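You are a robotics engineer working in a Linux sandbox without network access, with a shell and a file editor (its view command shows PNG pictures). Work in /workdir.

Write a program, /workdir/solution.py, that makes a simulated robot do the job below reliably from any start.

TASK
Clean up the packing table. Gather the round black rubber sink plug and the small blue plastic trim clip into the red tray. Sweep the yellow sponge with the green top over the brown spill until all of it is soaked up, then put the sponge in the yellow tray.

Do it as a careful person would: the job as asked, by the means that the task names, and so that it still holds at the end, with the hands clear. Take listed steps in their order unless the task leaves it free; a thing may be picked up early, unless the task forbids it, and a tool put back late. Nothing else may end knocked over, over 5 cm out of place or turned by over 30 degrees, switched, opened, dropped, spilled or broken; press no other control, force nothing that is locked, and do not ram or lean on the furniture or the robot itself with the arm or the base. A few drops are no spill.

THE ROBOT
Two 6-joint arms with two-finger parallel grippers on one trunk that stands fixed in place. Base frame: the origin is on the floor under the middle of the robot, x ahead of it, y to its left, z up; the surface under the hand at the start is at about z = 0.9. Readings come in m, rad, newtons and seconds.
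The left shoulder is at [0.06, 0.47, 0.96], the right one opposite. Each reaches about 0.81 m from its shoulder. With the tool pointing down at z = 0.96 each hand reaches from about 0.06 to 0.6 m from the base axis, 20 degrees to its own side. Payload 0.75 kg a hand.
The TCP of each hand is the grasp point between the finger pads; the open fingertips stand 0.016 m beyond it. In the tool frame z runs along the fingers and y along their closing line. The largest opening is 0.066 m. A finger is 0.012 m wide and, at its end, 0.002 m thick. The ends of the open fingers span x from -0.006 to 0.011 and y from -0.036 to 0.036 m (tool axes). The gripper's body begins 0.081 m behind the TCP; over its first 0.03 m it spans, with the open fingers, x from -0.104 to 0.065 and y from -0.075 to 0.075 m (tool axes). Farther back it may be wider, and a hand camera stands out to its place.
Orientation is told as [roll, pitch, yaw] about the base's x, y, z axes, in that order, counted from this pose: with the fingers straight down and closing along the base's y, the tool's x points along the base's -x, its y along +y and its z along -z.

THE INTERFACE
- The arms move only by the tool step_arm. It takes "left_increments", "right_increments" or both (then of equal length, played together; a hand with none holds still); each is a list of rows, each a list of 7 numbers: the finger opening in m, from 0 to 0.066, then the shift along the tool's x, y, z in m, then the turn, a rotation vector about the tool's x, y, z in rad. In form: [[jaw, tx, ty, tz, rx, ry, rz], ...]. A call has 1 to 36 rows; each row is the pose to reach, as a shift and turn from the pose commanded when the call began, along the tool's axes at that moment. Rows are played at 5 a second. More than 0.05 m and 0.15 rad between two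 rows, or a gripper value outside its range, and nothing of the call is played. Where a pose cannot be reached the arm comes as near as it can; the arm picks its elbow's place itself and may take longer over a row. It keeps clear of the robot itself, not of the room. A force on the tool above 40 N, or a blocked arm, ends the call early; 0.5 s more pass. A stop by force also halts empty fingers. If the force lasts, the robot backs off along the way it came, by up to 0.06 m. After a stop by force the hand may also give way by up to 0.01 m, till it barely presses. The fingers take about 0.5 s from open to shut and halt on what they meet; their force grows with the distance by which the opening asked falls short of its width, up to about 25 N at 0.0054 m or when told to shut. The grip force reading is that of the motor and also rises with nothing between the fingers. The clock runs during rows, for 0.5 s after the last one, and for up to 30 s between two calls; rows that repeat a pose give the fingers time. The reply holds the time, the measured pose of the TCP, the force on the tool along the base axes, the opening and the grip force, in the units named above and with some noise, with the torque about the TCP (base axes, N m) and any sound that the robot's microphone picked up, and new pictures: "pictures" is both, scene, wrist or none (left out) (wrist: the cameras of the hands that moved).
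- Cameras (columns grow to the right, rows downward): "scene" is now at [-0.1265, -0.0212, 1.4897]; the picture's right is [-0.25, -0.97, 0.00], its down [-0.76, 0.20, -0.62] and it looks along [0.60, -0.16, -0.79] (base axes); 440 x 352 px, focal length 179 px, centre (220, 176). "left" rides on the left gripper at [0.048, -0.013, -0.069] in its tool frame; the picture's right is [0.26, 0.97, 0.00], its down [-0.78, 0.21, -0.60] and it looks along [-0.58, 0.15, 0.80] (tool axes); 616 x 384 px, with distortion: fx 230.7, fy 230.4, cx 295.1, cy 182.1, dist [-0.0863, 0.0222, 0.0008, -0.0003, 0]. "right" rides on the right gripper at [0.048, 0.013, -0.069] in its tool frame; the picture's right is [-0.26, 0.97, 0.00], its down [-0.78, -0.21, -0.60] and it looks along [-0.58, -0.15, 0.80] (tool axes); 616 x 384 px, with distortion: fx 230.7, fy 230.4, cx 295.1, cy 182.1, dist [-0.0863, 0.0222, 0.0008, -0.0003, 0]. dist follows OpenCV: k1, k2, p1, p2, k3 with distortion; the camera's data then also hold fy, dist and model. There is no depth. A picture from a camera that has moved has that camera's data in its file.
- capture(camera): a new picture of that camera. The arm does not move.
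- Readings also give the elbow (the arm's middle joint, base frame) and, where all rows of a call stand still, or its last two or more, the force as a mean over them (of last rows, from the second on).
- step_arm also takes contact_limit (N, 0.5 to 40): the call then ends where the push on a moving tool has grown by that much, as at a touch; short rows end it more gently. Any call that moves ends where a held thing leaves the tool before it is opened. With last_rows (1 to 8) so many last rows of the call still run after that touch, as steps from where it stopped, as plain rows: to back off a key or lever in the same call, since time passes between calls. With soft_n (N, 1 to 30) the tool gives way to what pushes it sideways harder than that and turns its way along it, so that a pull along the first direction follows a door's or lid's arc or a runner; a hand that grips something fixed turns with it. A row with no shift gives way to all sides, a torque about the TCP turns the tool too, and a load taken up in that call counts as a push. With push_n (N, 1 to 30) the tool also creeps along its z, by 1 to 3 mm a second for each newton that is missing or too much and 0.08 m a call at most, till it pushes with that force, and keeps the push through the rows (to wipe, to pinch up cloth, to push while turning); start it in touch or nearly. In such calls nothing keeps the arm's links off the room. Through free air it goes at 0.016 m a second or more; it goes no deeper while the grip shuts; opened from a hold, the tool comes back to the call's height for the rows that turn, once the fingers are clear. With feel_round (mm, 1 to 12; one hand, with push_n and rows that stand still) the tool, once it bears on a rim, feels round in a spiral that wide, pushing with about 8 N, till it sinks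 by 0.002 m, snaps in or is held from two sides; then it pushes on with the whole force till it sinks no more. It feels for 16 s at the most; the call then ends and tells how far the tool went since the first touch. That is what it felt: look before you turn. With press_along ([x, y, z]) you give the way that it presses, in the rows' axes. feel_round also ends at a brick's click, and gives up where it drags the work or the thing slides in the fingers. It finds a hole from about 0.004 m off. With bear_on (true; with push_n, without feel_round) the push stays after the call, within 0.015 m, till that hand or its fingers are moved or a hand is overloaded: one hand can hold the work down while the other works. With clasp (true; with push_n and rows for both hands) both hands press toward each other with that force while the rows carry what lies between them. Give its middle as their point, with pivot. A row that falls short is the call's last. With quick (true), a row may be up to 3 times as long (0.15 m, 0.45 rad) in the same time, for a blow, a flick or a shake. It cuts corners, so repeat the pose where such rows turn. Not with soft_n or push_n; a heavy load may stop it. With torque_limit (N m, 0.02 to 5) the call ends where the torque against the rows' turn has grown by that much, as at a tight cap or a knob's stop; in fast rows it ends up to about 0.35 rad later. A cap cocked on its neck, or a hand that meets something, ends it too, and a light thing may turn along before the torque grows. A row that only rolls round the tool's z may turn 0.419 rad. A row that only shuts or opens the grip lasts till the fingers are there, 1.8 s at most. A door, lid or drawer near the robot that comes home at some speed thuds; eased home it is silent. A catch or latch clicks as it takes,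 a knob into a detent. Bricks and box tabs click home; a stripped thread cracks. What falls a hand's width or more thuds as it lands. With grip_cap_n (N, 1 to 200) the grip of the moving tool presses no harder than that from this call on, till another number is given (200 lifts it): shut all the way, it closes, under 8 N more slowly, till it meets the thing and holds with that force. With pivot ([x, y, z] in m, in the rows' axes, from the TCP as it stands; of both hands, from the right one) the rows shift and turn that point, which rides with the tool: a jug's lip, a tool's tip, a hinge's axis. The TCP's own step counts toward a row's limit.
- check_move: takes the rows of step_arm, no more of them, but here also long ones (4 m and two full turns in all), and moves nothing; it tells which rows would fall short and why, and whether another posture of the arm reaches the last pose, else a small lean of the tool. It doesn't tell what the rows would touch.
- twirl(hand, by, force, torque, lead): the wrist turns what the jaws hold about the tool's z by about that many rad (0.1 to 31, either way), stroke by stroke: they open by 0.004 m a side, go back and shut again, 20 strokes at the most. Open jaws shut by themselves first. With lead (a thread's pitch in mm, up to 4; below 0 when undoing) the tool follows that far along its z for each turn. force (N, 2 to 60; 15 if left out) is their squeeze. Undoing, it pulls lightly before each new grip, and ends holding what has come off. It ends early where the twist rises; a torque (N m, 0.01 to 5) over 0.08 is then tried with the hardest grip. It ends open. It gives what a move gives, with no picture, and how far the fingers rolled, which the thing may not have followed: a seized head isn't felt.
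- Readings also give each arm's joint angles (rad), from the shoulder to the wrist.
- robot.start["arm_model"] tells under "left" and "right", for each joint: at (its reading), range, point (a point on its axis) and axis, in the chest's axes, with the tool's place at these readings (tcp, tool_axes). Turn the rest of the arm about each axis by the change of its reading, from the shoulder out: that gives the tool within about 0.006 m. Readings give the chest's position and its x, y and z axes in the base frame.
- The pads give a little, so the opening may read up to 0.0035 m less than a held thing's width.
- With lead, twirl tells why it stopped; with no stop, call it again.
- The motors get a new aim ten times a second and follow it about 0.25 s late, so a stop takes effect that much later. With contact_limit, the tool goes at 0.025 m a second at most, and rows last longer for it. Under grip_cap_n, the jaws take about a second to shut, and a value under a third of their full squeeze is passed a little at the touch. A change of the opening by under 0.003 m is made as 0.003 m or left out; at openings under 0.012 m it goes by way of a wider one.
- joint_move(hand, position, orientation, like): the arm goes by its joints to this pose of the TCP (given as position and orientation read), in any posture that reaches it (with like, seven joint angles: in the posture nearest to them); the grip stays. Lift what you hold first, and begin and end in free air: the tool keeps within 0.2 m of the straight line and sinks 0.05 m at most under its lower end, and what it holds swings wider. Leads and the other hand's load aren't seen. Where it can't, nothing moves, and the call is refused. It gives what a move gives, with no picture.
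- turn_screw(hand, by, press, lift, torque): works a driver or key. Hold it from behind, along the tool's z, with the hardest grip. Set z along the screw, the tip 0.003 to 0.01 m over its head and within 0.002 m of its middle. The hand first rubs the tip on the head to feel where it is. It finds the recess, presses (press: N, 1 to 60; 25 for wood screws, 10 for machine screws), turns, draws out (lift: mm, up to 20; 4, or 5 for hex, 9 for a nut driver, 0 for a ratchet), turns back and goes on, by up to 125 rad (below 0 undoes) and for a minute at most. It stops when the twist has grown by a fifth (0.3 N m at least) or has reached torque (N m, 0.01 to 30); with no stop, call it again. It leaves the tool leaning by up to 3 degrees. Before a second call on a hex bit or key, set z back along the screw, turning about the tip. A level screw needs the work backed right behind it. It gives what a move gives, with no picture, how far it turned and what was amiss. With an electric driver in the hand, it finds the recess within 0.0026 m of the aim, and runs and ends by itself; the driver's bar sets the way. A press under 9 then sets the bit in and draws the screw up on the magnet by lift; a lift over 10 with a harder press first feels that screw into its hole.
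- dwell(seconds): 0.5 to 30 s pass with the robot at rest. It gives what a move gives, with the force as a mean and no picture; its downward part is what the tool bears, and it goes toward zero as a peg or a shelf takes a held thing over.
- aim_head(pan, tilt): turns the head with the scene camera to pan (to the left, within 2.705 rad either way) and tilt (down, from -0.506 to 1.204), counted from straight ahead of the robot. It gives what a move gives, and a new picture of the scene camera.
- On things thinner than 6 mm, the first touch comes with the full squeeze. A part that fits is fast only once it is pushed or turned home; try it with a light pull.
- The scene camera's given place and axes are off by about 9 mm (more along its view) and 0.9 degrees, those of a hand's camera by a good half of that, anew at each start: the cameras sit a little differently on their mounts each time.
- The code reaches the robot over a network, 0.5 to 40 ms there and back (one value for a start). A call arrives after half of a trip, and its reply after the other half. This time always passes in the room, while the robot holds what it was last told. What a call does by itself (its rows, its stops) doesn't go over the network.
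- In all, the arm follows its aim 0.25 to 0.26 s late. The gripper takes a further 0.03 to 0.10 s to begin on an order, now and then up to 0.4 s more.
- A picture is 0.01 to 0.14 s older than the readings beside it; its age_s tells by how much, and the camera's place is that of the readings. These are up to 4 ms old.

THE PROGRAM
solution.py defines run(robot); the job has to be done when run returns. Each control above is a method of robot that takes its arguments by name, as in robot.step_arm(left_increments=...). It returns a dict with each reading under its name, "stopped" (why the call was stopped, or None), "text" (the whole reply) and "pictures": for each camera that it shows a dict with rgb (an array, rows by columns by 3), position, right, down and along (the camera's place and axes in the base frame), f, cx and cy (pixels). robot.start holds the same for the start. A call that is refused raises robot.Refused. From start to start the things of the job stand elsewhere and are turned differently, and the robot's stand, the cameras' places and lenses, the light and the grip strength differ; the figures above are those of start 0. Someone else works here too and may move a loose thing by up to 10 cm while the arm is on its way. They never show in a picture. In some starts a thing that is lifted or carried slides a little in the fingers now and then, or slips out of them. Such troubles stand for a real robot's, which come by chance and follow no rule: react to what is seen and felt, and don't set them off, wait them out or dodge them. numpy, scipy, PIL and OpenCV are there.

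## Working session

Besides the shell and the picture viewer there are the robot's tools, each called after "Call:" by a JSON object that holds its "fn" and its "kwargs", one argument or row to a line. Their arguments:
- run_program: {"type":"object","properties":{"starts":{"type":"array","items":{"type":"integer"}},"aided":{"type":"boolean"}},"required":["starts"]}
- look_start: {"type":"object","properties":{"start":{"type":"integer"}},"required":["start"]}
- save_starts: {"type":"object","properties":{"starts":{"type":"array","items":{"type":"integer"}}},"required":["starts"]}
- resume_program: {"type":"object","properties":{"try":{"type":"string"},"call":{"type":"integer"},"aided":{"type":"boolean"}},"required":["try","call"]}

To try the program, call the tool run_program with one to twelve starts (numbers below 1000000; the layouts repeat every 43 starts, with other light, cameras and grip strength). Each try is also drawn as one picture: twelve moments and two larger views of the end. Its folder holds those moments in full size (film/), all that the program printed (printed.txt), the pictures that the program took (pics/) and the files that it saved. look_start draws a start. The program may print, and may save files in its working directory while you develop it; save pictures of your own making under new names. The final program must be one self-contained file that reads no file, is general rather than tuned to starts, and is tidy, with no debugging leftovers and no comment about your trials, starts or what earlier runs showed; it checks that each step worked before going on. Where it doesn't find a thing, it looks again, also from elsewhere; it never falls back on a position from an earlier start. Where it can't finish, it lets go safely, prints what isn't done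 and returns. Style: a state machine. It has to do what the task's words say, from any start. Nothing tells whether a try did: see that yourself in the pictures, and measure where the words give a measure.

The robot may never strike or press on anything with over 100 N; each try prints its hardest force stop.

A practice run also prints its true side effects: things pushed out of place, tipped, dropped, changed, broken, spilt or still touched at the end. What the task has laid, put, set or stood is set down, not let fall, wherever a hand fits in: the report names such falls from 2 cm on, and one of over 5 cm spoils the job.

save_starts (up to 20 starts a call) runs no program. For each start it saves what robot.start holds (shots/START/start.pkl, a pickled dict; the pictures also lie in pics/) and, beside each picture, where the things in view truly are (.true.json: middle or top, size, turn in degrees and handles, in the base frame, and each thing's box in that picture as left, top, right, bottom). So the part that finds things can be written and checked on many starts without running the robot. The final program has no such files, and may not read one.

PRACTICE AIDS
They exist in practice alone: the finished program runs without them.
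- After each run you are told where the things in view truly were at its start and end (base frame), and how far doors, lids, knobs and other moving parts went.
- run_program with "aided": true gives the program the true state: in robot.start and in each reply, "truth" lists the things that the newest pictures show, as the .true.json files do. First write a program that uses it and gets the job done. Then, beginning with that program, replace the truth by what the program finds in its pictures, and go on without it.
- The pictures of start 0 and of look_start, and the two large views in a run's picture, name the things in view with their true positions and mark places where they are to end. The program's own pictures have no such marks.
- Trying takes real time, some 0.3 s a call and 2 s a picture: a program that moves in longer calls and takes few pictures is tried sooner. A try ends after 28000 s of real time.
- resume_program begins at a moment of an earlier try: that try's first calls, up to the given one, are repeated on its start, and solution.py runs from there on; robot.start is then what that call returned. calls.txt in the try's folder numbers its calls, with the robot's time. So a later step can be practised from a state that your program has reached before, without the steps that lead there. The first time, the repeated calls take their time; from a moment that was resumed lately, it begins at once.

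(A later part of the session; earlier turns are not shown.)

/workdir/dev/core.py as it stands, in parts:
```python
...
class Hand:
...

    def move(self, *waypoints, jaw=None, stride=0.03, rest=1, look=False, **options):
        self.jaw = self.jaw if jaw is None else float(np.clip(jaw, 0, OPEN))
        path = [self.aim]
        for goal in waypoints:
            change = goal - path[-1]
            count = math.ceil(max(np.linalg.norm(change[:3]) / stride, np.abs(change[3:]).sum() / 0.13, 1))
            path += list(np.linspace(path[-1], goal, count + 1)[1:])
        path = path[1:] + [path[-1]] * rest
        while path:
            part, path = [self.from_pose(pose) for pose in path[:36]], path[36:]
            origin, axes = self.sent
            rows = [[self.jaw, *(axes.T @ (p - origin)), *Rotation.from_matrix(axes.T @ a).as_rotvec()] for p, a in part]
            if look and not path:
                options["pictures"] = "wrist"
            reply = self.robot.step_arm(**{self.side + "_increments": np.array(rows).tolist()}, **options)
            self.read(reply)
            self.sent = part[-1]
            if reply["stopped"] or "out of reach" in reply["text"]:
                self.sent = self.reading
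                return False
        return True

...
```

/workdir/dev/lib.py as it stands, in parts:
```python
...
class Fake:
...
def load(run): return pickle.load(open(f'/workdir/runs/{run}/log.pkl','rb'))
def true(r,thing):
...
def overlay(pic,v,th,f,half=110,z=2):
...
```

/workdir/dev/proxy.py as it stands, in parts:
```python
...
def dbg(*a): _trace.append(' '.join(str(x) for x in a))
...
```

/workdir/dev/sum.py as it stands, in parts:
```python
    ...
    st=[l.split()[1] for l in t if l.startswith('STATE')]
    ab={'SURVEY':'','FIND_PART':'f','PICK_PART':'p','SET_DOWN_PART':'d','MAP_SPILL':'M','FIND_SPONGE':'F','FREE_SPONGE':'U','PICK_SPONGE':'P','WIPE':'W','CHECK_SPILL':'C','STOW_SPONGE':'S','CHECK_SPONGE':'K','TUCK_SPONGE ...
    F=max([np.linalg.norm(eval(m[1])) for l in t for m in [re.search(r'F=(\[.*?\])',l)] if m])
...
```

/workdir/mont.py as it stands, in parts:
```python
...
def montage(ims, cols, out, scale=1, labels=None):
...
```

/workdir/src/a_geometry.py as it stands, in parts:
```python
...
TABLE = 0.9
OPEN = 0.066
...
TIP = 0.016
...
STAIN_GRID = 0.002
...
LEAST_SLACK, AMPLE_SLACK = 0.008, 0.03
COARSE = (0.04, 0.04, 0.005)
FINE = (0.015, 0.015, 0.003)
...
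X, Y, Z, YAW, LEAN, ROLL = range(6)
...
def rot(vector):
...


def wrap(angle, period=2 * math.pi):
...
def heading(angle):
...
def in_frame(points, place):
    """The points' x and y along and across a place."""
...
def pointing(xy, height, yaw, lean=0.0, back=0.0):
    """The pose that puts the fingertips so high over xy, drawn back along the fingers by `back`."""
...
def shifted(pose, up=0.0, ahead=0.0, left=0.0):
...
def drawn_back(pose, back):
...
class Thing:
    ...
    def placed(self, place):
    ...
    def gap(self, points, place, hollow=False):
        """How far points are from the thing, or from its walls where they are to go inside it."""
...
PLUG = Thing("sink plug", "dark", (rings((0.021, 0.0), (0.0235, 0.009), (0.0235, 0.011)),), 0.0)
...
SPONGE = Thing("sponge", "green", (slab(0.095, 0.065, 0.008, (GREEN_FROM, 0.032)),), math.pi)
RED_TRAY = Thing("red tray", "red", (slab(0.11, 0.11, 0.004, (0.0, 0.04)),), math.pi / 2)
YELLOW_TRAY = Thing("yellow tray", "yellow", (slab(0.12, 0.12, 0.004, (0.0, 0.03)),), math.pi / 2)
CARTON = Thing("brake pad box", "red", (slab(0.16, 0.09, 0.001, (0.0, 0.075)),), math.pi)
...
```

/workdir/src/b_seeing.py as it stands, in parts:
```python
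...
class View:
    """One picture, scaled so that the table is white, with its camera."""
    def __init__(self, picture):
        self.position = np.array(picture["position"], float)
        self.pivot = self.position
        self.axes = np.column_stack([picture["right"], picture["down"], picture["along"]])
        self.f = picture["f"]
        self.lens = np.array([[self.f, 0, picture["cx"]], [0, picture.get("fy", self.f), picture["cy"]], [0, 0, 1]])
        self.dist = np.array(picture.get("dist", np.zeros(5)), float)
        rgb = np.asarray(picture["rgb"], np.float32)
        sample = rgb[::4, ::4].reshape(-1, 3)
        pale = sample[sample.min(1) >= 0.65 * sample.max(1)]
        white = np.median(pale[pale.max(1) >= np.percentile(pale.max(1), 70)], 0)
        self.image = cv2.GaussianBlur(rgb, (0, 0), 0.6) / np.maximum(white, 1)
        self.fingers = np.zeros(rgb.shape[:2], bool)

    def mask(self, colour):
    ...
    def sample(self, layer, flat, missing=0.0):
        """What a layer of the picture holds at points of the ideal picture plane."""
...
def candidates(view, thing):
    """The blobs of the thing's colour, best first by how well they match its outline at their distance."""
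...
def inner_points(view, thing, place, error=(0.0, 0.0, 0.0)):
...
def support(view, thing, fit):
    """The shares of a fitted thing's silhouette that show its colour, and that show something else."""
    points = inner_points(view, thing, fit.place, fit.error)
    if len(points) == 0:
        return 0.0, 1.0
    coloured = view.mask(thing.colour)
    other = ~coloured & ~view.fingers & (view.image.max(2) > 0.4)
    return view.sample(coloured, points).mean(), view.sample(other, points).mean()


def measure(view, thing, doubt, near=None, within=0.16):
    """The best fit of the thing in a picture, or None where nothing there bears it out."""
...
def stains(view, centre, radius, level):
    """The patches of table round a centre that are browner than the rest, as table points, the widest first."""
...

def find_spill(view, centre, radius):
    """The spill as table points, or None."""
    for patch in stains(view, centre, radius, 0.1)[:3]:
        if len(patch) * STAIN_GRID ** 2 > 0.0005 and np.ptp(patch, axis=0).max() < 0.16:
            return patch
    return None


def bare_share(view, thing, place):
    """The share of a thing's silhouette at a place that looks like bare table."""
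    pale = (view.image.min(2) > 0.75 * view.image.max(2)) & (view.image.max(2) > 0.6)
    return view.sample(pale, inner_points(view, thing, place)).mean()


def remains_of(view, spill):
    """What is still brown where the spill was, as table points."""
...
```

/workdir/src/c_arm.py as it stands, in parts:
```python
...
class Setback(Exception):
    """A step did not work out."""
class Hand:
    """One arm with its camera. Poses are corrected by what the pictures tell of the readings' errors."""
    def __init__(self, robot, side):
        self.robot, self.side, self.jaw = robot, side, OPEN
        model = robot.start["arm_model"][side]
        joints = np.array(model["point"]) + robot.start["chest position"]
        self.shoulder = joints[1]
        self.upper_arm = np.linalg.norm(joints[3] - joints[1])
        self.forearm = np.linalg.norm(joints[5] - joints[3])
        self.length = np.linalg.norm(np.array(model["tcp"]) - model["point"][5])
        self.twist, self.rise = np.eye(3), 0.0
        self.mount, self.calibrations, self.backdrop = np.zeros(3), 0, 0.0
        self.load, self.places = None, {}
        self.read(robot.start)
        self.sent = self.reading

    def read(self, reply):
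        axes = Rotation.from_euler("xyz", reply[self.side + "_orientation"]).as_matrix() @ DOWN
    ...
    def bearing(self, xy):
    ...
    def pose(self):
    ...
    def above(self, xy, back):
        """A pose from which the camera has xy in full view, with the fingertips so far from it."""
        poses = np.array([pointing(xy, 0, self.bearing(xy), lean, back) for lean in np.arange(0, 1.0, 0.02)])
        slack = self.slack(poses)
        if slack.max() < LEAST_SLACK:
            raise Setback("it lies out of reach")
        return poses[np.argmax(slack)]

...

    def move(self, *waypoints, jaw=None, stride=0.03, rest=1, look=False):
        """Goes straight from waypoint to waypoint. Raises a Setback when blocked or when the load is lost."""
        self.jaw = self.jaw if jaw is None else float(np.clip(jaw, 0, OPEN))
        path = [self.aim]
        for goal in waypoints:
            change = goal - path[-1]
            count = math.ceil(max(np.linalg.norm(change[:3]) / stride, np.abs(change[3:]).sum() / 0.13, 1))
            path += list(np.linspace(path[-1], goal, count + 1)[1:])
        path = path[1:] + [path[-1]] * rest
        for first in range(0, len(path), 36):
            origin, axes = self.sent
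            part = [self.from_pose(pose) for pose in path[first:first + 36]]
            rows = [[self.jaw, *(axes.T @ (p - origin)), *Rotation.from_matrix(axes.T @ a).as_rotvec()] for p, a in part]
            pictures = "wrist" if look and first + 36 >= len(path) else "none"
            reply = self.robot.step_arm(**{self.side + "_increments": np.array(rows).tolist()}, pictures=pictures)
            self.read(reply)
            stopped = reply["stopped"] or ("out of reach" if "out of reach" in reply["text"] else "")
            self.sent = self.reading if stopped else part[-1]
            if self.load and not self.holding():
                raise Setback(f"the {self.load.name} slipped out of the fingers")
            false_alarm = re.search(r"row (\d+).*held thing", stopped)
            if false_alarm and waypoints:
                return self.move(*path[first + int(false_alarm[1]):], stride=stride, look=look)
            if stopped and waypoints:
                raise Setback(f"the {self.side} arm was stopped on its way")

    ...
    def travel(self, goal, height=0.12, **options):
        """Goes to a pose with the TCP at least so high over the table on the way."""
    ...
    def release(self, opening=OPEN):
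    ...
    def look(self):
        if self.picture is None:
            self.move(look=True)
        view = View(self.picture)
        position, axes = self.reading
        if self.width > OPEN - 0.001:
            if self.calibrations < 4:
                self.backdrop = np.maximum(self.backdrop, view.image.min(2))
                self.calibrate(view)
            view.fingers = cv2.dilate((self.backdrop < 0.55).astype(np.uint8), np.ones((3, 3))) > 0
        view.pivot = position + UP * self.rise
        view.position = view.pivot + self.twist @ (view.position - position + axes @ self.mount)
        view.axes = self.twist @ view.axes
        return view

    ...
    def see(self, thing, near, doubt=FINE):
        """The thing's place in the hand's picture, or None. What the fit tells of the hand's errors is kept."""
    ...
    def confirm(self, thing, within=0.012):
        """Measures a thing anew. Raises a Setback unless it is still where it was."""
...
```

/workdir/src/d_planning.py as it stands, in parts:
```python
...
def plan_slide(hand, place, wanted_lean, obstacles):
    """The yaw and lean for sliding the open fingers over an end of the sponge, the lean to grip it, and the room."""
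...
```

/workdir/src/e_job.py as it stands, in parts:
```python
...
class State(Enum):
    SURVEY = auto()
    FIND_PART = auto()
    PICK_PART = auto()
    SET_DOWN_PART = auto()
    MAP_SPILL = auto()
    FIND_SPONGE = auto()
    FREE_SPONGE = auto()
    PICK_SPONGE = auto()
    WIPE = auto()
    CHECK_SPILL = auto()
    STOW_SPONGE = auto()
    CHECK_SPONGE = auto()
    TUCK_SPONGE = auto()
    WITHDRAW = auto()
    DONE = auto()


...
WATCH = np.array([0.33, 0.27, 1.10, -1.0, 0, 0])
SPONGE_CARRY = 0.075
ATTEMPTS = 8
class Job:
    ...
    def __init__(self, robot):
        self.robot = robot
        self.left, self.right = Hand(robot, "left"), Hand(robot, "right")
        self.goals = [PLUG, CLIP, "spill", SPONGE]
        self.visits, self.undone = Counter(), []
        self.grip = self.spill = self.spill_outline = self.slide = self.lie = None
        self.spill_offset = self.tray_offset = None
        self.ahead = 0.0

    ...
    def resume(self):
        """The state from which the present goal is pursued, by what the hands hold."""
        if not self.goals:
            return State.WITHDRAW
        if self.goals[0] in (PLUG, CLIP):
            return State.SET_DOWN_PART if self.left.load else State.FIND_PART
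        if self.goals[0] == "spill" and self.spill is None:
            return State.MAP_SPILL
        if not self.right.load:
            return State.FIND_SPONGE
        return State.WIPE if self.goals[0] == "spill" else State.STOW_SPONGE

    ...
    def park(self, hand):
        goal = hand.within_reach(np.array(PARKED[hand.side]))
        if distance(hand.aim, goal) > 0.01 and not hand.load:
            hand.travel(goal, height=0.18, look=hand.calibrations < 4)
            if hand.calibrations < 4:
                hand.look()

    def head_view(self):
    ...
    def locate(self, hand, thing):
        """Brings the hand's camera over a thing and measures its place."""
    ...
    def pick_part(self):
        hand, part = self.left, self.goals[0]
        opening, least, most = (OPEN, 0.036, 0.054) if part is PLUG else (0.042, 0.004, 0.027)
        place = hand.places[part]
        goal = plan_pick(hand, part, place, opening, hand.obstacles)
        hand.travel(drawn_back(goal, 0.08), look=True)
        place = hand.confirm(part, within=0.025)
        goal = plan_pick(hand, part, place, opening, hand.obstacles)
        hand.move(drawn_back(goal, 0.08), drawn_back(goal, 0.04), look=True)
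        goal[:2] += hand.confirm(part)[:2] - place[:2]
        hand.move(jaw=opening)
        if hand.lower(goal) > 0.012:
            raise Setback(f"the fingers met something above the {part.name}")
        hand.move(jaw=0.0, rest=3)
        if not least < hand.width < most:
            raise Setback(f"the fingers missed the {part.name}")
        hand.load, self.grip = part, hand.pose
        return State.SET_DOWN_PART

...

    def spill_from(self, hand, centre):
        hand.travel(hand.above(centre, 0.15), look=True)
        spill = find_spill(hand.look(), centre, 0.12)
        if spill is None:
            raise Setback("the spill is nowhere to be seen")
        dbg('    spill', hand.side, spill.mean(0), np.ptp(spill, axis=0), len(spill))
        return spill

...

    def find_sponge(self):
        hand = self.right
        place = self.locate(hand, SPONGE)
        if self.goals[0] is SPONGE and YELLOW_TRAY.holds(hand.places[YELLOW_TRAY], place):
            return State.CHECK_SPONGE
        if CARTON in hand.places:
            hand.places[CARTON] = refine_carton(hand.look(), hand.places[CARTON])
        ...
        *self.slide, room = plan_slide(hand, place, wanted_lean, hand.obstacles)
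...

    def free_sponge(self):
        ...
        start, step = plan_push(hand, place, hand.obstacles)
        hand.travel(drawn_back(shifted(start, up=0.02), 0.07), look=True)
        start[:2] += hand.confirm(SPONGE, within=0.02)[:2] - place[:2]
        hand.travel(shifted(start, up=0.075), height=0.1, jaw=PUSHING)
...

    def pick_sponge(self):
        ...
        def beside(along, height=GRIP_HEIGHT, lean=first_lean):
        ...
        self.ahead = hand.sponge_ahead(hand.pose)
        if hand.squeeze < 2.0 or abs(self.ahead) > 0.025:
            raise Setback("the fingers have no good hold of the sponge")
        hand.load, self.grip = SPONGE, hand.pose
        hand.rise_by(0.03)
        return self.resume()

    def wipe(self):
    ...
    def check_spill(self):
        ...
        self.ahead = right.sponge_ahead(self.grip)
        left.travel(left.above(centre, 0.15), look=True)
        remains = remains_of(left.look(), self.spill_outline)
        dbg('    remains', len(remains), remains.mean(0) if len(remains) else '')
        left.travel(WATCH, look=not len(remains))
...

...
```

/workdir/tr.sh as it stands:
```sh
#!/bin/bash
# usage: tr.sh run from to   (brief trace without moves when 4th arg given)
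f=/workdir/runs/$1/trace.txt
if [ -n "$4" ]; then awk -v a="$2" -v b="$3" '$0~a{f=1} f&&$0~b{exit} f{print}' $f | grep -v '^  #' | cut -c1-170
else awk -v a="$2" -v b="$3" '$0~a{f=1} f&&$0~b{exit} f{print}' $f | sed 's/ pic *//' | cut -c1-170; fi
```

```bash
cd /workdir && python3 - <<'E'
import re
def sub(f,a,b):
    s=open(f).read(); assert s.count(a)==1,(f,a,s.count(a)); open(f,'w').write(s.replace(a,b))
B,C,D,E='src/b_seeing.py','src/c_arm.py','src/d_planning.py','src/e_job.py'
sub(B,'''        self.fingers = np.zeros(rgb.shape[:2], bool)
''','''        self.glare = rgb[..., :2].min(2) >= 250
        self.fingers = np.zeros(rgb.shape[:2], bool)
''')
sub(B,'''    """The shares of a fitted thing's silhouette that show its colour, and that show something else."""
    points = inner_points(view, thing, fit.place, fit.error)
    if len(points) == 0:
        return 0.0, 1.0
    coloured = view.mask(thing.colour)
    other = ~coloured & ~view.fingers & (view.image.max(2) > 0.4)
    return view.sample(coloured, points).mean(), view.sample(other, points).mean()
''','''    """The shares of a fitted thing's silhouette that show its colour, and that show something else."""
    points = inner_points(view, thing, fit.place, fit.error)
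    if len(points) == 0:
        return 0.0, 1.0
    coloured = view.mask(thing.colour)
    legible = coloured | ~view.glare
    other = legible & ~coloured & ~view.fingers & (view.image.max(2) > 0.4)
    total = max(view.sample(legible, points).sum(), 0.5 * len(points))
    return view.sample(coloured, points).sum() / total, view.sample(other, points).sum() / total
''')
sub(B,'''def find_spill(view, centre, radius):
    """The spill as table points, or None."""
    for patch in stains(view, centre, radius, 0.1)[:3]:
        if len(patch) * STAIN_GRID ** 2 > 0.0005 and np.ptp(patch, axis=0).max() < 0.16:
            return patch
    return None


def bare_share(view, thing, place):
    """The share of a thing's silhouette at a place that looks like bare table."""
    pale = (view.image.min(2) > 0.75 * view.image.max(2)) & (view.image.max(2) > 0.6)
    return view.sample(pale, inner_points(view, thing, place)).mean()
''','''def find_spill(view, centre, radius, places):
    """The spill as table points, or None. Tints on and round the things at these places don't count."""
    for patch in stains(view, centre, radius, 0.1)[:3]:
        middle = np.r_[patch.mean(0), TABLE]
        if len(patch) * STAIN_GRID ** 2 > 0.0008 and np.ptp(patch, axis=0).max() < 0.16 \\
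                and all(thing.gap(middle, place) > 0.015 for thing, place in places.items()):
            return patch
    return None
''')
sub(C,'''        self.read(robot.start)
        self.sent = self.reading
''','''        self.read(robot.start)
        self.sent = self.reading
        self.look()
''')
sub(C,'''            if self.calibrations < 4:
                self.backdrop = np.maximum(self.backdrop, view.image.min(2))
''','''            if self.calibrations < CALIBRATIONS:
                self.backdrop = np.maximum(self.backdrop, view.image.max(2))
''')
sub(C,'''        """A pose from which the camera has xy in full view, with the fingertips so far from it."""
        poses = np.array([pointing(xy, 0, self.bearing(xy), lean, back) for lean in np.arange(0, 1.0, 0.02)])
''','''        """A pose from which the camera has xy in full view, with the fingertips so far from it."""
        yaw = self.bearing(xy)
        poses = np.array([pointing(xy[:2] - 0.1 * back * heading(yaw), 0, yaw, lean, back) for lean in np.arange(0, 1.0, 0.02)])
''')
sub(C,'''    def move(self, *waypoints, jaw=None, stride=0.03, rest=1, look=False):''','''    def move(self, *waypoints, jaw=None, stride=0.03, rest=1, look=False, **options):''')
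sub(C,'''.tolist()}, pictures=pictures)''','''.tolist()}, pictures=pictures, **options)''')
sub('src/a_geometry.py','''COARSE =''','''CALIBRATIONS = 5
COARSE =''')
sub(E,'''            hand.travel(goal, height=0.18, look=hand.calibrations < 4)
            if hand.calibrations < 4:
''','''            hand.travel(goal, height=0.18, look=hand.calibrations < CALIBRATIONS)
            if hand.calibrations < CALIBRATIONS:
''')
sub(E,'''        hand.move(jaw=0.0, rest=3)
        if not least < hand.width < most:
''','''        hand.move(jaw=0.0, rest=3, grip_cap_n=force)
        if not least < hand.width < most:
            hand.release(opening)
''')
sub(E,'''        opening, least, most = (OPEN, 0.036, 0.054) if part is PLUG else (0.042, 0.004, 0.027)
''','''        opening, least, most, force = (OPEN, 0.036, 0.054, 12) if part is PLUG else (0.042, 0.004, 0.027, 4)
''')
sub(E,'''        hand.travel(drawn_back(shifted(start, up=0.02), 0.07), look=True)
''','''        hand.travel(pointing(place, 0, start[YAW], start[LEAN], back=0.12), look=True)
''')
s=open(E).read()
a=s.index('    def spill_from('); b=s.index('    def find_sponge(')
s=s[:a]+'''    def find_tray(self):
        """Both hands measure the yellow tray, so that the left can later look for the right."""
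        left, right = self.left, self.right
        tray = self.locate(right, YELLOW_TRAY)
        right.travel(shifted(right.above(tray, 0.08), ahead=-0.015), height=0.06, look=True)
        tray = right.confirm(YELLOW_TRAY, within=0.03)
        left.travel(WATCH, look=True)
        watched = left.see(YELLOW_TRAY, tray, COARSE)
        self.tray_found, self.tray_offset = True, None if watched is None else tray - watched
        return self.resume()

    def view_of(self, centre, eye):
        """A picture of the table round a centre, by a hand or, with None, by the head."""
        if eye is None:
            return self.head_view()
        eye.travel(eye.above(centre, 0.15), look=True)
        return eye.look()

    def map_spill(self):
        """The right hand needs the spill's outline for wiping, and another camera for checking the wipe."""
        centre, radius, outlines = np.array(TABLE_MIDDLE), 0.25, {}
        for eye in (None, self.left, self.right):
            outline = find_spill(self.view_of(centre, eye), centre, radius, (eye or self.right).obstacles)
            if outline is not None:
                dbg('    spill', eye and eye.side, outline.mean(0), np.ptp(outline, axis=0), len(outline))
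                self.spill = outlines[eye] = outline
                centre, radius = outline.mean(0), 0.12
            if eye is self.left:
                eye.travel(WATCH)
        if not outlines:
            raise Setback("the spill is nowhere to be seen")
        self.right.see(RED_TRAY, self.right.places.get(RED_TRAY))
        self.witness = self.left if self.left in outlines else None
        self.spill_outline = outlines.get(self.witness, self.spill)
        self.spill_offset = centre - self.spill_outline.mean(0)
        return State.FIND_SPONGE

'''+s[b:]
open(E,'w').write(s)
sub(E,'''        left.travel(left.above(centre, 0.15), look=True)
        remains = remains_of(left.look(), self.spill_outline)
''','''        remains = remains_of(self.view_of(centre, self.witness), self.spill_outline)
''')
sub(E,'''        if self.goals[0] == "spill" and self.spill is None:
''','''        if not self.tray_found:
            return State.FIND_TRAY
        if self.goals[0] == "spill" and self.spill is None:
''')
sub(E,'''    MAP_SPILL = auto()
''','''    FIND_TRAY = auto()
    MAP_SPILL = auto()
''')
sub(E,'''        self.spill_offset = self.tray_offset = None
''','''        self.spill_offset = self.tray_offset = self.witness = None
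        self.tray_found = False
''')
sub(E,'''SPONGE_CARRY =''','''TABLE_MIDDLE = (0.43, -0.05)
SPONGE_CARRY =''')
sub(E,'''        if hand.squeeze < 2.0 or abs(self.ahead) > 0.025:
''','''        if hand.squeeze < 2.0 or abs(self.ahead) > 0.025:
            hand.release()
            hand.move(beside(-0.075))
''')
s=open('dev/sum.py').read().replace("'MAP_SPILL':'M'","'FIND_TRAY':'Y','MAP_SPILL':'M'"); open('dev/sum.py','w').write(s)
E
python3 build.py
```

```text
1230 lines
```

Call:
{"fn": "run_program", "kwargs": {
  "starts": [6,7,8,0],
  "aided": true
}}

```text
start 6: the program ran to its end; ended at 235 s after 117 calls; force stops 0; side effects: none; picture: runs/016_start6/film.png
truly, at the start (base frame, m): trim clip middle [0.384, 0.262, 0.909], turned 12.0 degrees; parts tray middle [0.349, 0.16, 0.92], turned 175.0 degrees; sink plug middle [0.578, 0.256, 0.91], turned -68.0 degrees; sponge middle [0.388, -0.161, 0.916]; parts tray middle [0.596, -0.08, 0.915], turned -93.0 degrees; brake pad box middle [0.38, -0.35, 0.937], turned -86.0 degrees
truly, at the end (base frame, m): trim clip middle [0.373, 0.157, 0.913], turned 85.0 degrees; parts tray middle [0.35, 0.162, 0.92], turned 175.0 degrees; sink plug middle [0.327, 0.16, 0.914], turned -50.0 degrees; sponge middle [0.595, -0.073, 0.92]; parts tray middle [0.594, -0.079, 0.915], turned -92.0 degrees; fuel filter box middle [0.38, -0.53, 0.97], turned -98.0 degrees; brake pad box middle [0.38, -0.35, 0.937], turned -86.0 degrees; parts tray middle [0.37, -0.75, 0.93], turned -90.0 degrees
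truly, parts that move: top packing table drawer slides from 0 (shut) to 336 (open) mm: 0 at the start, 0 to 0 on the way, 0 at the end; second packing table drawer slides from 0 (shut) to 336 (open) mm: 0 at the start, 0 to 0 on the way, 0 at the end; scanner clear key slides from 0 (shut) to 4 (open) mm: -0 at the start, -0 to -0 on the way, -0 at the end
The job is done.

start 7: the program ran to its end; ended at 440 s after 230 calls; force stops 0; side effects: none; picture: runs/016_start7/film.png
truly, at the start (base frame, m): trim clip middle [0.378, 0.203, 0.909], turned 28.0 degrees; parts tray middle [0.472, 0.055, 0.92], turned 0.0 degrees; sink plug middle [0.526, 0.167, 0.91], turned -20.0 degrees; sponge middle [0.349, -0.264, 0.916]; parts tray middle [0.597, -0.155, 0.915], turned 10.0 degrees; brake pad box middle [0.38, -0.45, 0.937], turned -86.0 degrees
truly, at the end (base frame, m): parts tray middle [0.476, 0.055, 0.92], turned -1.0 degrees; sink plug middle [0.499, 0.034, 0.914], turned 2.0 degrees; sponge middle [0.587, -0.147, 0.92]; parts tray middle [0.597, -0.155, 0.915], turned 10.0 degrees; brake pad box middle [0.38, -0.45, 0.937], turned -86.0 degrees; fuel filter box middle [0.38, -0.63, 0.97], turned -98.0 degrees
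truly, parts that move: top packing table drawer slides from 0 (shut) to 336 (open) mm: 0 at the start, 0 to 0 on the way, 0 at the end; second packing table drawer slides from 0 (shut) to 336 (open) mm: 0 at the start, 0 to 0 on the way, 0 at the end
PICK_PART: the trim clip is not where it was
PICK_PART: the fingers missed the trim clip
PICK_PART: the fingers missed the trim clip
PICK_PART: the fingers missed the trim clip
PICK_PART: the fingers missed the trim clip
PICK_PART: the fingers missed the trim clip
PICK_PART: the fingers missed the trim clip
PICK_PART: the fingers missed the trim clip
PICK_SPONGE: the fingers have no good hold of the sponge
Not done: putting away the trim clip

start 8: the program ran to its end; ended at 302 s after 179 calls; force stops 0; side effects: none; picture: runs/016_start8/film.png
truly, at the start (base frame, m): trim clip middle [0.497, 0.209, 0.909], turned 7.0 degrees; parts tray middle [0.476, 0.081, 0.92], turned -38.0 degrees; sink plug middle [0.665, 0.185, 0.91], turned 162.0 degrees; sponge middle [0.413, -0.248, 0.916]; parts tray middle [0.596, -0.099, 0.915], turned -81.0 degrees; brake pad box middle [0.43, -0.4, 0.937], turned -86.0 degrees
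truly, at the end (base frame, m): trim clip middle [0.501, 0.058, 0.913], turned -36.0 degrees; parts tray middle [0.474, 0.079, 0.92], turned -39.0 degrees; sink plug middle [0.457, 0.091, 0.914], turned 158.0 degrees; sponge middle [0.592, -0.103, 0.92]; parts tray middle [0.59, -0.102, 0.915], turned -80.0 degrees; fuel filter box middle [0.43, -0.58, 0.97], turned -98.0 degrees; brake pad box middle [0.43, -0.4, 0.937], turned -86.0 degrees; parts tray middle [0.42, -0.8, 0.93], turned -90.0 degrees
truly, parts that move: top packing table drawer slides from 0 (shut) to 336 (open) mm: 0 at the start, 0 to 0 on the way, 0 at the end; second packing table drawer slides from 0 (shut) to 336 (open) mm: 0 at the start, 0 to 0 on the way, 0 at the end; scanner clear key slides from 0 (shut) to 4 (open) mm: -0 at the start, -0 to -0 on the way, -0 at the end
PICK_PART: the sink plug is not where it was
PICK_SPONGE: the fingers pushed the sponge away
PICK_SPONGE: the fingers pushed the sponge away
PICK_SPONGE: the fingers pushed the sponge away
The job is done.

start 0: the program ran to its end; ended at 363 s after 188 calls; force stops 0; side effects: none; picture: runs/016_start0/film.png
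truly, at the start (base frame, m): parts tray middle [0.317, 0.02, 0.92], turned 177.0 degrees; sink plug middle [0.507, 0.098, 0.91], turned 132.0 degrees; sponge middle [0.404, -0.312, 0.916]; parts tray middle [0.637, -0.13, 0.915], turned -99.0 degrees; brake pad box middle [0.38, -0.45, 0.937], turned -86.0 degrees
truly, at the end (base frame, m): trim clip middle [0.326, -0.004, 0.913], turned -69.0 degrees; parts tray middle [0.314, 0.018, 0.92], turned 177.0 degrees; sink plug middle [0.322, 0.042, 0.914], turned 78.0 degrees; sponge middle [0.404, -0.312, 0.916]; parts tray middle [0.637, -0.13, 0.915], turned -99.0 degrees; brake pad box middle [0.38, -0.451, 0.937], turned -86.0 degrees; fuel filter box middle [0.38, -0.63, 0.97], turned -98.0 degrees
truly, parts that move: top packing table drawer slides from 0 (shut) to 336 (open) mm: 0 at the start, 0 to 0 on the way, 0 at the end; scanner clear key slides from 0 (shut) to 4 (open) mm: -0 at the start, -0 to -0 on the way, -0 at the end
FREE_SPONGE: the fingers met something beside the sponge
FREE_SPONGE: the fingers met something beside the sponge
FREE_SPONGE: the fingers met something beside the sponge
FREE_SPONGE: the fingers met something beside the sponge
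FREE_SPONGE: the fingers met something beside the sponge
FREE_SPONGE: the fingers met something beside the sponge
FREE_SPONGE: the fingers met something beside the sponge
FREE_SPONGE: the fingers met something beside the sponge
FREE_SPONGE: the fingers met something beside the sponge
FREE_SPONGE: the fingers met something beside the sponge
FREE_SPONGE: the fingers met something beside the sponge
FREE_SPONGE: the fingers met something beside the sponge
FREE_SPONGE: the fingers met something beside the sponge
FREE_SPONGE: the fingers met something beside the sponge
FREE_SPONGE: the fingers met something beside the sponge
FREE_SPONGE: the fingers met something beside the sponge
Not done: wiping up the spill, putting away the sponge
```

```bash
cd /workdir; python3 dev/sum.py 016; grep -B14 -A3 'missed the trim' runs/016_start7/trace.txt | grep -v '    fit' | sed 's/ pic *//' | cut -c1-170 | head -44; ./tr.sh 016_start0 'STATE FIND_SPONGE' 'SETBACK'
```

```text
016_start0 fpdfpdYMFUFUFUFUFUFUFUFUFFUFUFUFUFUFUFUFUF. Fmax 25 low [4, 5, 3, 6, 64, 64, 64, 63, 64, 64, 64, 63, 64, 63, 64, 63, 63, 63, 63, 63] pushed [] ahead [] rem [] intray []
016_start6 fpdfpdYMFPWCSK. Fmax 33 low [4, 4, 4, 4, -2] pushed [3] ahead [36, 11, 11, 11] rem ['0'] intray ['[-0.0026  0.0084]']
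016_start7 fpdfpfpfpfpfpfpfpfpfYMFPFPWCSK. Fmax 35 low [3, 4, 2, 2, 2, 2, 2, 1, 2, 0] pushed [8, -1] ahead [42, 38, 33, 5, 4, 5] rem ['0'] intray ['[-0.0102  0.0098]']
016_start8 fpfpdfpdYMFPFUFPFPFPWCSK. Fmax 30 low [3, 1, 2, 1, -1, -1] pushed [10, 9, 13, 8] ahead [42, 41, 46, 41, 12, 11, 11] rem ['0'] intray ['[-0.0057 -0.0037]']
  #42 l t=79.3 n=4 p=[0.3219, 0.1374, 0.9607] o=[-0.065, 0.019, 0.633] F=[1.7, -0.9, 5.2] w=0.0656 ff=0.2
    see trim clip [0.3214 0.1366 6.92  ] twist [ 2.3  1.4 -0. ] rise 0.0009
  #43 l t=81.2 n=1 p=[0.3218, 0.138, 0.9583] o=[-0.058, 0.017, 0.634] F=[-2.05, 2.4, 2.41] w=0.0422 ff=0.0
  #44 l t=82.3 n=3 p=[0.3224, 0.1364, 0.9499] o=[-0.047, 0.007, 0.634] F=[-0.22, 2.14, 4.33] w=0.0422 ff=0.1
  #45 l t=83.5 n=3 p=[0.3213, 0.1356, 0.9405] o=[-0.047, 0.001, 0.634] F=[1.13, -0.77, 5.87] w=0.0422 ff=0.1
  #46 l t=84.6 n=3 p=[0.3204, 0.1365, 0.932] o=[-0.047, 0.001, 0.634] F=[1.42, -0.81, 6.06] w=0.0422 ff=0.0
  #47 l t=85.7 n=3 p=[0.3215, 0.1355, 0.921] o=[-0.047, 0.007, 0.633] F=[0.81, -2.0, 5.44] w=0.0422 ff=0.0
  #48 l t=86.8 n=3 p=[0.3221, 0.1351, 0.9169] o=[-0.049, 0.007, 0.633] F=[0.92, -1.88, 6.75] w=0.0418 ff=0.1
  #49 l t=88.0 n=3 p=[0.3224, 0.1347, 0.917] o=[-0.052, 0.007, 0.633] F=[4.6, -6.07, 17.07] w=0.0428 ff=1.9
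  #50 l t=88.9 n=2 p=[0.3222, 0.135, 0.917] o=[-0.051, 0.007, 0.634] F=[-1.1, 0.0, 7.9] w=0.0422 ff=0.7
    lowered, off [ 0.0008 -0.0016  0.0019 -0.0005 -0.0026 -0.0051]
  #51 l t=94.8 n=3 p=[0.3209, 0.1366, 0.9167] o=[-0.04, 0.009, 0.634] F=[-1.0, 2.13, 7.99] w=0.0286 ff=3.5{'grip_cap_n': 4}  
  #52 l t=96.2 n=3 p=[0.3218, 0.1357, 0.9169] o=[-0.047, 0.009, 0.635] F=[0.57, 0.47, 6.47] w=0.0422 ff=0.1
SETBACK the fingers missed the trim clip
  #53 l t=97.5 n=4 p=[0.3206, 0.1374, 0.9877] o=[-0.005, 0.011, 0.634] F=[0.8, -0.2, -8.1] w=0.0425 ff=0.0
  #54 l t=98.6 n=2 p=[0.3222, 0.1371, 0.9904] o=[-0.009, 0.01, 0.634] F=[-1.39, 0.39, -7.51] w=0.066 ff=0.0
STATE FIND_PART
--
  #58 l t=110.7 n=4 p=[0.323, 0.1347, 0.961] o=[-0.056, 0.019, 0.642] F=[1.3, -0.4, 6.5] w=0.066 ff=0.0
    see trim clip [0.3215 0.1364 0.6453] twist [ 2.3  1.1 -0. ] rise 0.0008
  #59 l t=112.9 n=1 p=[0.3223, 0.1355, 0.9578] o=[-0.054, 0.019, 0.642] F=[0.11, 0.11, 3.42] w=0.0422 ff=0.0
  #60 l t=114.0 n=3 p=[0.3223, 0.1364, 0.951] o=[-0.045, 0.009, 0.641] F=[1.84, -0.87, 5.69] w=0.0422 ff=0.0
  #61 l t=115.2 n=3 p=[0.3213, 0.1362, 0.9415] o=[-0.047, 0.009, 0.64] F=[1.73, -1.08, 5.83] w=0.0422 ff=0.0
  #62 l t=116.3 n=3 p=[0.3215, 0.1363, 0.9318] o=[-0.042, 0.009, 0.646] F=[0.8, -1.71, 6.08] w=0.0422 ff=0.1
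  #63 l t=117.4 n=3 p=[0.3216, 0.1363, 0.9216] o=[-0.04, 0.004, 0.648] F=[1.83, -1.02, 5.54] w=0.0422 ff=0.2
  #64 l t=118.5 n=3 p=[0.3215, 0.1359, 0.9177] o=[-0.04, 0.004, 0.648] F=[1.77, -1.15, 6.0] w=0.0422 ff=0.1
  #65 l t=119.7 n=3 p=[0.322, 0.1355, 0.9168] o=[-0.044, 0.003, 0.648] F=[3.37, -2.6, 15.17] w=0.0428 ff=1.7
  #66 l t=120.6 n=2 p=[0.3219, 0.1356, 0.9168] o=[-0.042, 0.003, 0.646] F=[-1.0, 2.5, 7.7] w=0.0428 ff=1.1
    lowered, off [ 0.0004 -0.0008  0.0016  0.0025  0.005   0.0015]
  #67 l t=126.7 n=3 p=[0.3213, 0.1363, 0.9168] o=[-0.04, 0.007, 0.646] F=[0.71, -0.6, 10.11] w=0.0388 ff=1.9{'grip_cap_n': 4}  
  #68 l t=128.0 n=3 p=[0.322, 0.1357, 0.9169] o=[-0.046, 0.007, 0.646] F=[3.65, -4.59, 11.36] w=0.0418 ff=0.1
SETBACK the fingers missed the trim clip
  #69 l t=129.3 n=4 p=[0.3191, 0.1388, 0.9871] o=[-0.005, 0.007, 0.644] F=[0.1, -0.1, -9.5] w=0.0418 ff=0.0
  #70 l t=130.5 n=2 p=[0.3195, 0.1387, 0.9892] o=[-0.005, 0.007, 0.644] F=[-0.34, 0.45, -7.77] w=0.066 ff=0.1
STATE FIND_PART
--
  #74 l t=142.6 n=4 p=[0.3228, 0.1359, 0.9605] o=[-0.056, 0.024, 0.64] F=[0.5, -1.6, 6.4] w=0.066 ff=0.1
    see trim clip [0.3217 0.1365 6.9247] twist [ 2.3  1.  -0. ] rise 0.0007
  #75 l t=145.5 n=1 p=[0.3227, 0.1357, 0.959] o=[-0.056, 0.024, 0.642] F=[0.51, -0.45, 4.9] w=0.0408 ff=0.1
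  #76 l t=146.6 n=3 p=[0.3212, 0.1365, 0.9493] o=[-0.044, 0.014, 0.64] F=[0.69, 0.35, 4.92] w=0.0408 ff=0.1
  #77 l t=147.7 n=3 p=[0.3212, 0.1369, 0.9403] o=[-0.042, 0.009, 0.639] F=[1.4, -0.95, 5.34] w=0.0408 ff=0.1
  #78 l t=148.8 n=3 p=[0.3219, 0.1359, 0.9306] o=[-0.043, 0.009, 0.639] F=[1.77, -1.13, 5.73] w=0.0408 ff=0.1
  #79 l t=150.0 n=3 p=[0.3219, 0.1364, 0.9213] o=[-0.042, 0.009, 0.639] F=[1.58, -0.7, 5.44] w=0.0408 ff=0.2
  #80 l t=151.1 n=3 p=[0.3219, 0.1361, 0.9177] o=[-0.042, 0.009, 0.639] F=[1.34, -1.28, 5.96] w=0.0408 ff=0.1
STATE FIND_SPONGE
  #64 r t=128.6 n=13 p=[0.3876, -0.3155, 1.0742] o=[0.024, 0.053, 0.442] F=[15.24, 7.89, 7.51] w=0.066 ff=0.0
    fit sponge [ 0.4109 -0.3157  0.0418] err [-0.2 -1.2] -0.0017 match 0.96 misfit 0.21 shown 1.00 belied 0.00
    see sponge [ 0.4109 -0.3157  0.0418] twist [ 0.1 -3.3 -0. ] rise 0.0033
    carton [ 0.3793 -0.4534  1.5708] [ 0.3776 -0.4524  1.5823] 0.14
    choose: slack 0.0300 room -0.0133 cost 0.0007
STATE FREE_SPONGE
    choose: slack 0.0300 room -0.0081 cost 0.0008
    choose: slack 0.0300 room -0.0079 cost 0.0027
    choose: slack 0.0300 room -0.0070 cost 0.0026
    choose: slack 0.0300 room 0.0236 cost 0.0010
    choose: slack 0.0300 room 0.0672 cost 0.0011
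    choose: slack 0.0300 room -0.0030 cost -0.0020
  #65 r t=132.5 n=15 p=[0.4081, -0.2771, 1.0289] o=[0.061, 0.284, 1.623] F=[-4.35, -3.37, 1.47] w=0.066 ff=0.1
    fit sponge [ 0.405  -0.315   0.0307] err [-0.   0.4] 0.0007 match 0.98 misfit 0.14 shown 0.99 belied 0.00
    see sponge [ 0.405  -0.315   0.0307] twist [ 0.1 -2.9 -0. ] rise 0.0040
  #66 r t=134.7 n=7 p=[0.4066, -0.3603, 0.9935] o=[0.077, 0.293, 1.632] F=[14.72, 8.17, 2.68] w=0.035 ff=0.0
  #67 r t=135.8 n=3 p=[0.4065, -0.3619, 0.9888] o=[0.046, 0.292, 1.632] F=[12.69, 7.55, 7.76] w=0.0354 ff=0.6
  #68 r t=136.9 n=3 p=[0.4066, -0.3622, 0.9891] o=[0.026, 0.288, 1.627] F=[7.53, 7.98, 20.53] w=0.0357 ff=1.3
  #69 r t=137.8 n=2 p=[0.4063, -0.3622, 0.9891] o=[0.028, 0.288, 1.627] F=[-3.8, 1.9, 6.9] w=0.0354 ff=0.7
    lowered, off [-0.0007  0.0005  0.0638 -0.0008  0.0109 -0.0249]
```

```bash
cd /workdir && python3 - <<'E'
exec(open('/workdir/dev/lib.py').read())
import json
for k in range(20):
    st=pickle.load(open(f'shots/{k}/start.pkl','rb'))
    T={}
    for f in glob.glob(f'shots/{k}/**/*.true.json',recursive=True):
        j=json.load(open(f)); j=j if isinstance(j,list) else j.get('things',j)
        for t in j: T[t['name']]=t
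    v=View(st['pictures']['scene']); b=candidates(v,SPONGE)[0]
    s=np.r_[T['sponge']['centre'][:2],b.place[2]]; c=T['brake pad box']; c=np.r_[c['centre'][:2],np.radians(c['yaw'])]
    h=Hand(type('R',(),{'start':st})(),'right')
    r=plan_slide(h,s,0.3,{CARTON:c})
    print(k,s,c,'gap %.3f'%CARTON.gap(np.vstack(SPONGE.placed(s)),c).min(),np.round(r,3))
E
```

```text
0 [ 0.404  -0.312   0.1745] [ 0.38  -0.45  -1.501] gap 0.020 [ 0.175  0.2    0.3   -0.013]
1 [ 0.421  -0.244   0.5236] [ 0.43  -0.4   -1.501] gap 0.029 [ 0.524  0.2    0.3   -0.008]
2 [ 0.356  -0.293   1.2217] [ 0.38  -0.45  -1.501] gap 0.024 [-1.92   0.2    0.3    0.046]
3 [ 0.319  -0.189   1.3963] [ 0.38  -0.4   -1.501] gap 0.083 [1.396 0.    0.3   0.014]
4 [ 0.353 -0.273  0.   ] [ 0.43  -0.45  -1.501] gap 0.067 [0.    0.2   0.3   0.029]
5 [ 0.302  -0.181   2.7925] [ 0.38  -0.4   -1.501] gap 0.097 [-0.349  0.2    0.3    0.055]
6 [ 0.388 -0.161  0.   ] [ 0.38  -0.35  -1.501] gap 0.073 [0.    0.2   0.3   0.035]
7 [ 0.349  -0.264   0.1745] [ 0.38  -0.45  -1.501] gap 0.071 [0.175 0.2   0.3   0.029]
8 [ 0.413  -0.248   0.3491] [ 0.43  -0.4   -1.501] gap 0.030 [ 0.349  0.2    0.25  -0.004]
9 [ 0.496 -0.244  2.618] [ 0.48  -0.45  -1.501] gap 0.074 [-0.524  0.2    0.3    0.049]
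10 [ 0.409  -0.198   0.3491] [ 0.43  -0.35  -1.501] gap 0.031 [ 0.349  0.2    0.25  -0.004]
11 [ 0.403  -0.212   2.0944] [ 0.43  -0.4   -1.501] gap 0.055 [-1.047  0.2    0.3    0.05 ]
12 [ 0.368  -0.282   0.3491] [ 0.38  -0.45  -1.501] gap 0.046 [0.349 0.1   0.25  0.005]
13 [ 0.424  -0.292   2.0944] [ 0.38  -0.45  -1.501] gap 0.020 [-1.047  0.2    0.3    0.044]
14 [ 0.426  -0.33    1.2217] [ 0.43  -0.5   -1.501] gap 0.036 [-1.92   0.2    0.3    0.049]
15 [ 0.41   -0.262   1.5708] [ 0.38  -0.45  -1.501] gap 0.056 [-1.571  0.2    0.3    0.055]
16 [ 0.345  -0.261   1.9199] [ 0.38  -0.45  -1.501] gap 0.058 [-1.222  0.2    0.3    0.055]
17 [ 0.353  -0.188   1.9199] [ 0.38  -0.35  -1.501] gap 0.031 [-1.222  0.2    0.3    0.049]
18 [ 0.381  -0.245   1.2217] [ 0.38  -0.4   -1.501] gap 0.021 [-1.92   0.2    0.3    0.044]
19 [ 0.379  -0.186   2.7925] [ 0.43  -0.35  -1.501] gap 0.041 [-0.349  0.2    0.3    0.024]
```

```bash
cd /workdir && python3 - <<'E'
exec(open('/workdir/dev/lib.py').read())
def dbg(*a):
    if a[0]=='    fit': print(*a)
log=load('015_start7'); h=Hand(Fake(log),'right')
for n,k,r in log[1:114]:
    if 'right' in (r.get('pictures') or {}): h.read(r); h.look()
h.twist=rot(np.radians([2.0,2.2,0])); h.rise=0.001
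ims=[]
for i in (117,118,123,135,136,141,161,162,167,179,180,185):
    r=log[i][2]
    if 'right' not in (r.get('pictures') or {}): print(i,'none'); continue
    h.read(r); v=h.look(); near=np.r_[true(r,SPONGE)[:2],h.pose[YAW]]
    f=measure(v,SPONGE,FINE,near)
    if f is None: print(i,None); continue
    tips=drawn_back(h.pose,-TIP); pl=f.place.copy(); pl[2]=h.pose[YAW]+wrap(pl[2]-h.pose[YAW],math.pi)
    print(i,'tips in sponge frame',in_frame(tips,pl)*1000,'skew %.1f'%np.degrees(h.pose[YAW]-pl[2]),'roll %.1f'%np.degrees(h.pose[ROLL]))
    ims.append(overlay(h.picture,v,SPONGE,f,half=130,z=1.5 and 2))
montage(ims,4,'/workdir/tmp/b.png',0.7,[str(i) for i in range(len(ims))])
E
```

```text
    fit sponge [ 0.3547 -0.2557  0.2311] err [-0.1 -0.5] -0.0013 match 0.46 misfit 0.26 shown 0.59 belied 0.26
117 tips in sponge frame [-70.561  -4.72 ] skew -0.1 roll -1.0
    fit sponge [ 0.3545 -0.2566  3.3753] err [-0.3 -0.1] -0.0006 match 0.61 misfit 0.21 shown 0.81 belied 0.09
118 tips in sponge frame [-57.4208   1.5501] skew 0.0 roll 0.2
    fit sponge [ 0.3595 -0.2525  3.4225] err [0.  0.4] -0.0 match 0.61 misfit 0.12 shown 0.95 belied 0.03
123 tips in sponge frame [-38.1535   0.7884] skew -2.6 roll 0.5
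    fit sponge [ 0.3732 -0.2508  0.3453] err [ 0.2 -0.5] -0.001 match 0.48 misfit 0.20 shown 0.64 belied 0.24
135 tips in sponge frame [-68.7777  -5.429 ] skew -0.5 roll -0.8
    fit sponge [ 0.3739 -0.2515  0.3404] err [-0.2  0.4] 0.0001 match 0.69 misfit 0.29 shown 0.90 belied 0.03
136 tips in sponge frame [-60.615   -1.3692] skew 0.3 roll -0.2
    fit sponge [ 0.3837 -0.2529  3.3532] err [0.1 0.7] 0.0003 match 0.61 misfit 0.21 shown 0.97 belied 0.01
141 tips in sponge frame [-41.0612  -0.1228] skew 7.7 roll 0.1
    fit sponge [ 0.3949 -0.2424  0.3461] err [ 0.3 -0.5] -0.0007 match 0.44 misfit 0.27 shown 0.61 belied 0.27
161 tips in sponge frame [-71.0871  -3.5129] skew 0.0 roll -0.7
    fit sponge [ 0.3952 -0.243   0.3451] err [ 0.2 -0.4] -0.0006 match 0.56 misfit 0.15 shown 0.78 belied 0.14
162 tips in sponge frame [-60.4921   0.6202] skew -0.0 roll -0.2
    fit sponge [ 0.4002 -0.2384  0.4234] err [0.1 0.4] 0.0001 match 0.62 misfit 0.16 shown 0.95 belied 0.03
167 tips in sponge frame [-40.6023   1.2235] skew -4.5 roll -0.1
    fit sponge [ 0.4176 -0.2285  0.5442] err [ 0.6 -0.3] 0.0002 match 0.46 misfit 0.17 shown 0.73 belied 0.24
179 tips in sponge frame [-70.5574  -4.3122] skew -0.5 roll -0.7
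    fit sponge [ 0.4179 -0.2291  0.5416] err [ 0.6 -0.3] 0.0001 match 0.59 misfit 0.15 shown 0.86 belied 0.10
180 tips in sponge frame [-59.3075  -2.1919] skew -0.0 roll -0.5
    fit sponge [ 0.4194 -0.2301  0.5303] err [0.2 0.7] 0.0009 match 0.58 misfit 0.19 shown 0.93 belied 0.02
185 tips in sponge frame [-32.4379  -0.2791] skew 1.1 roll -0.4
```

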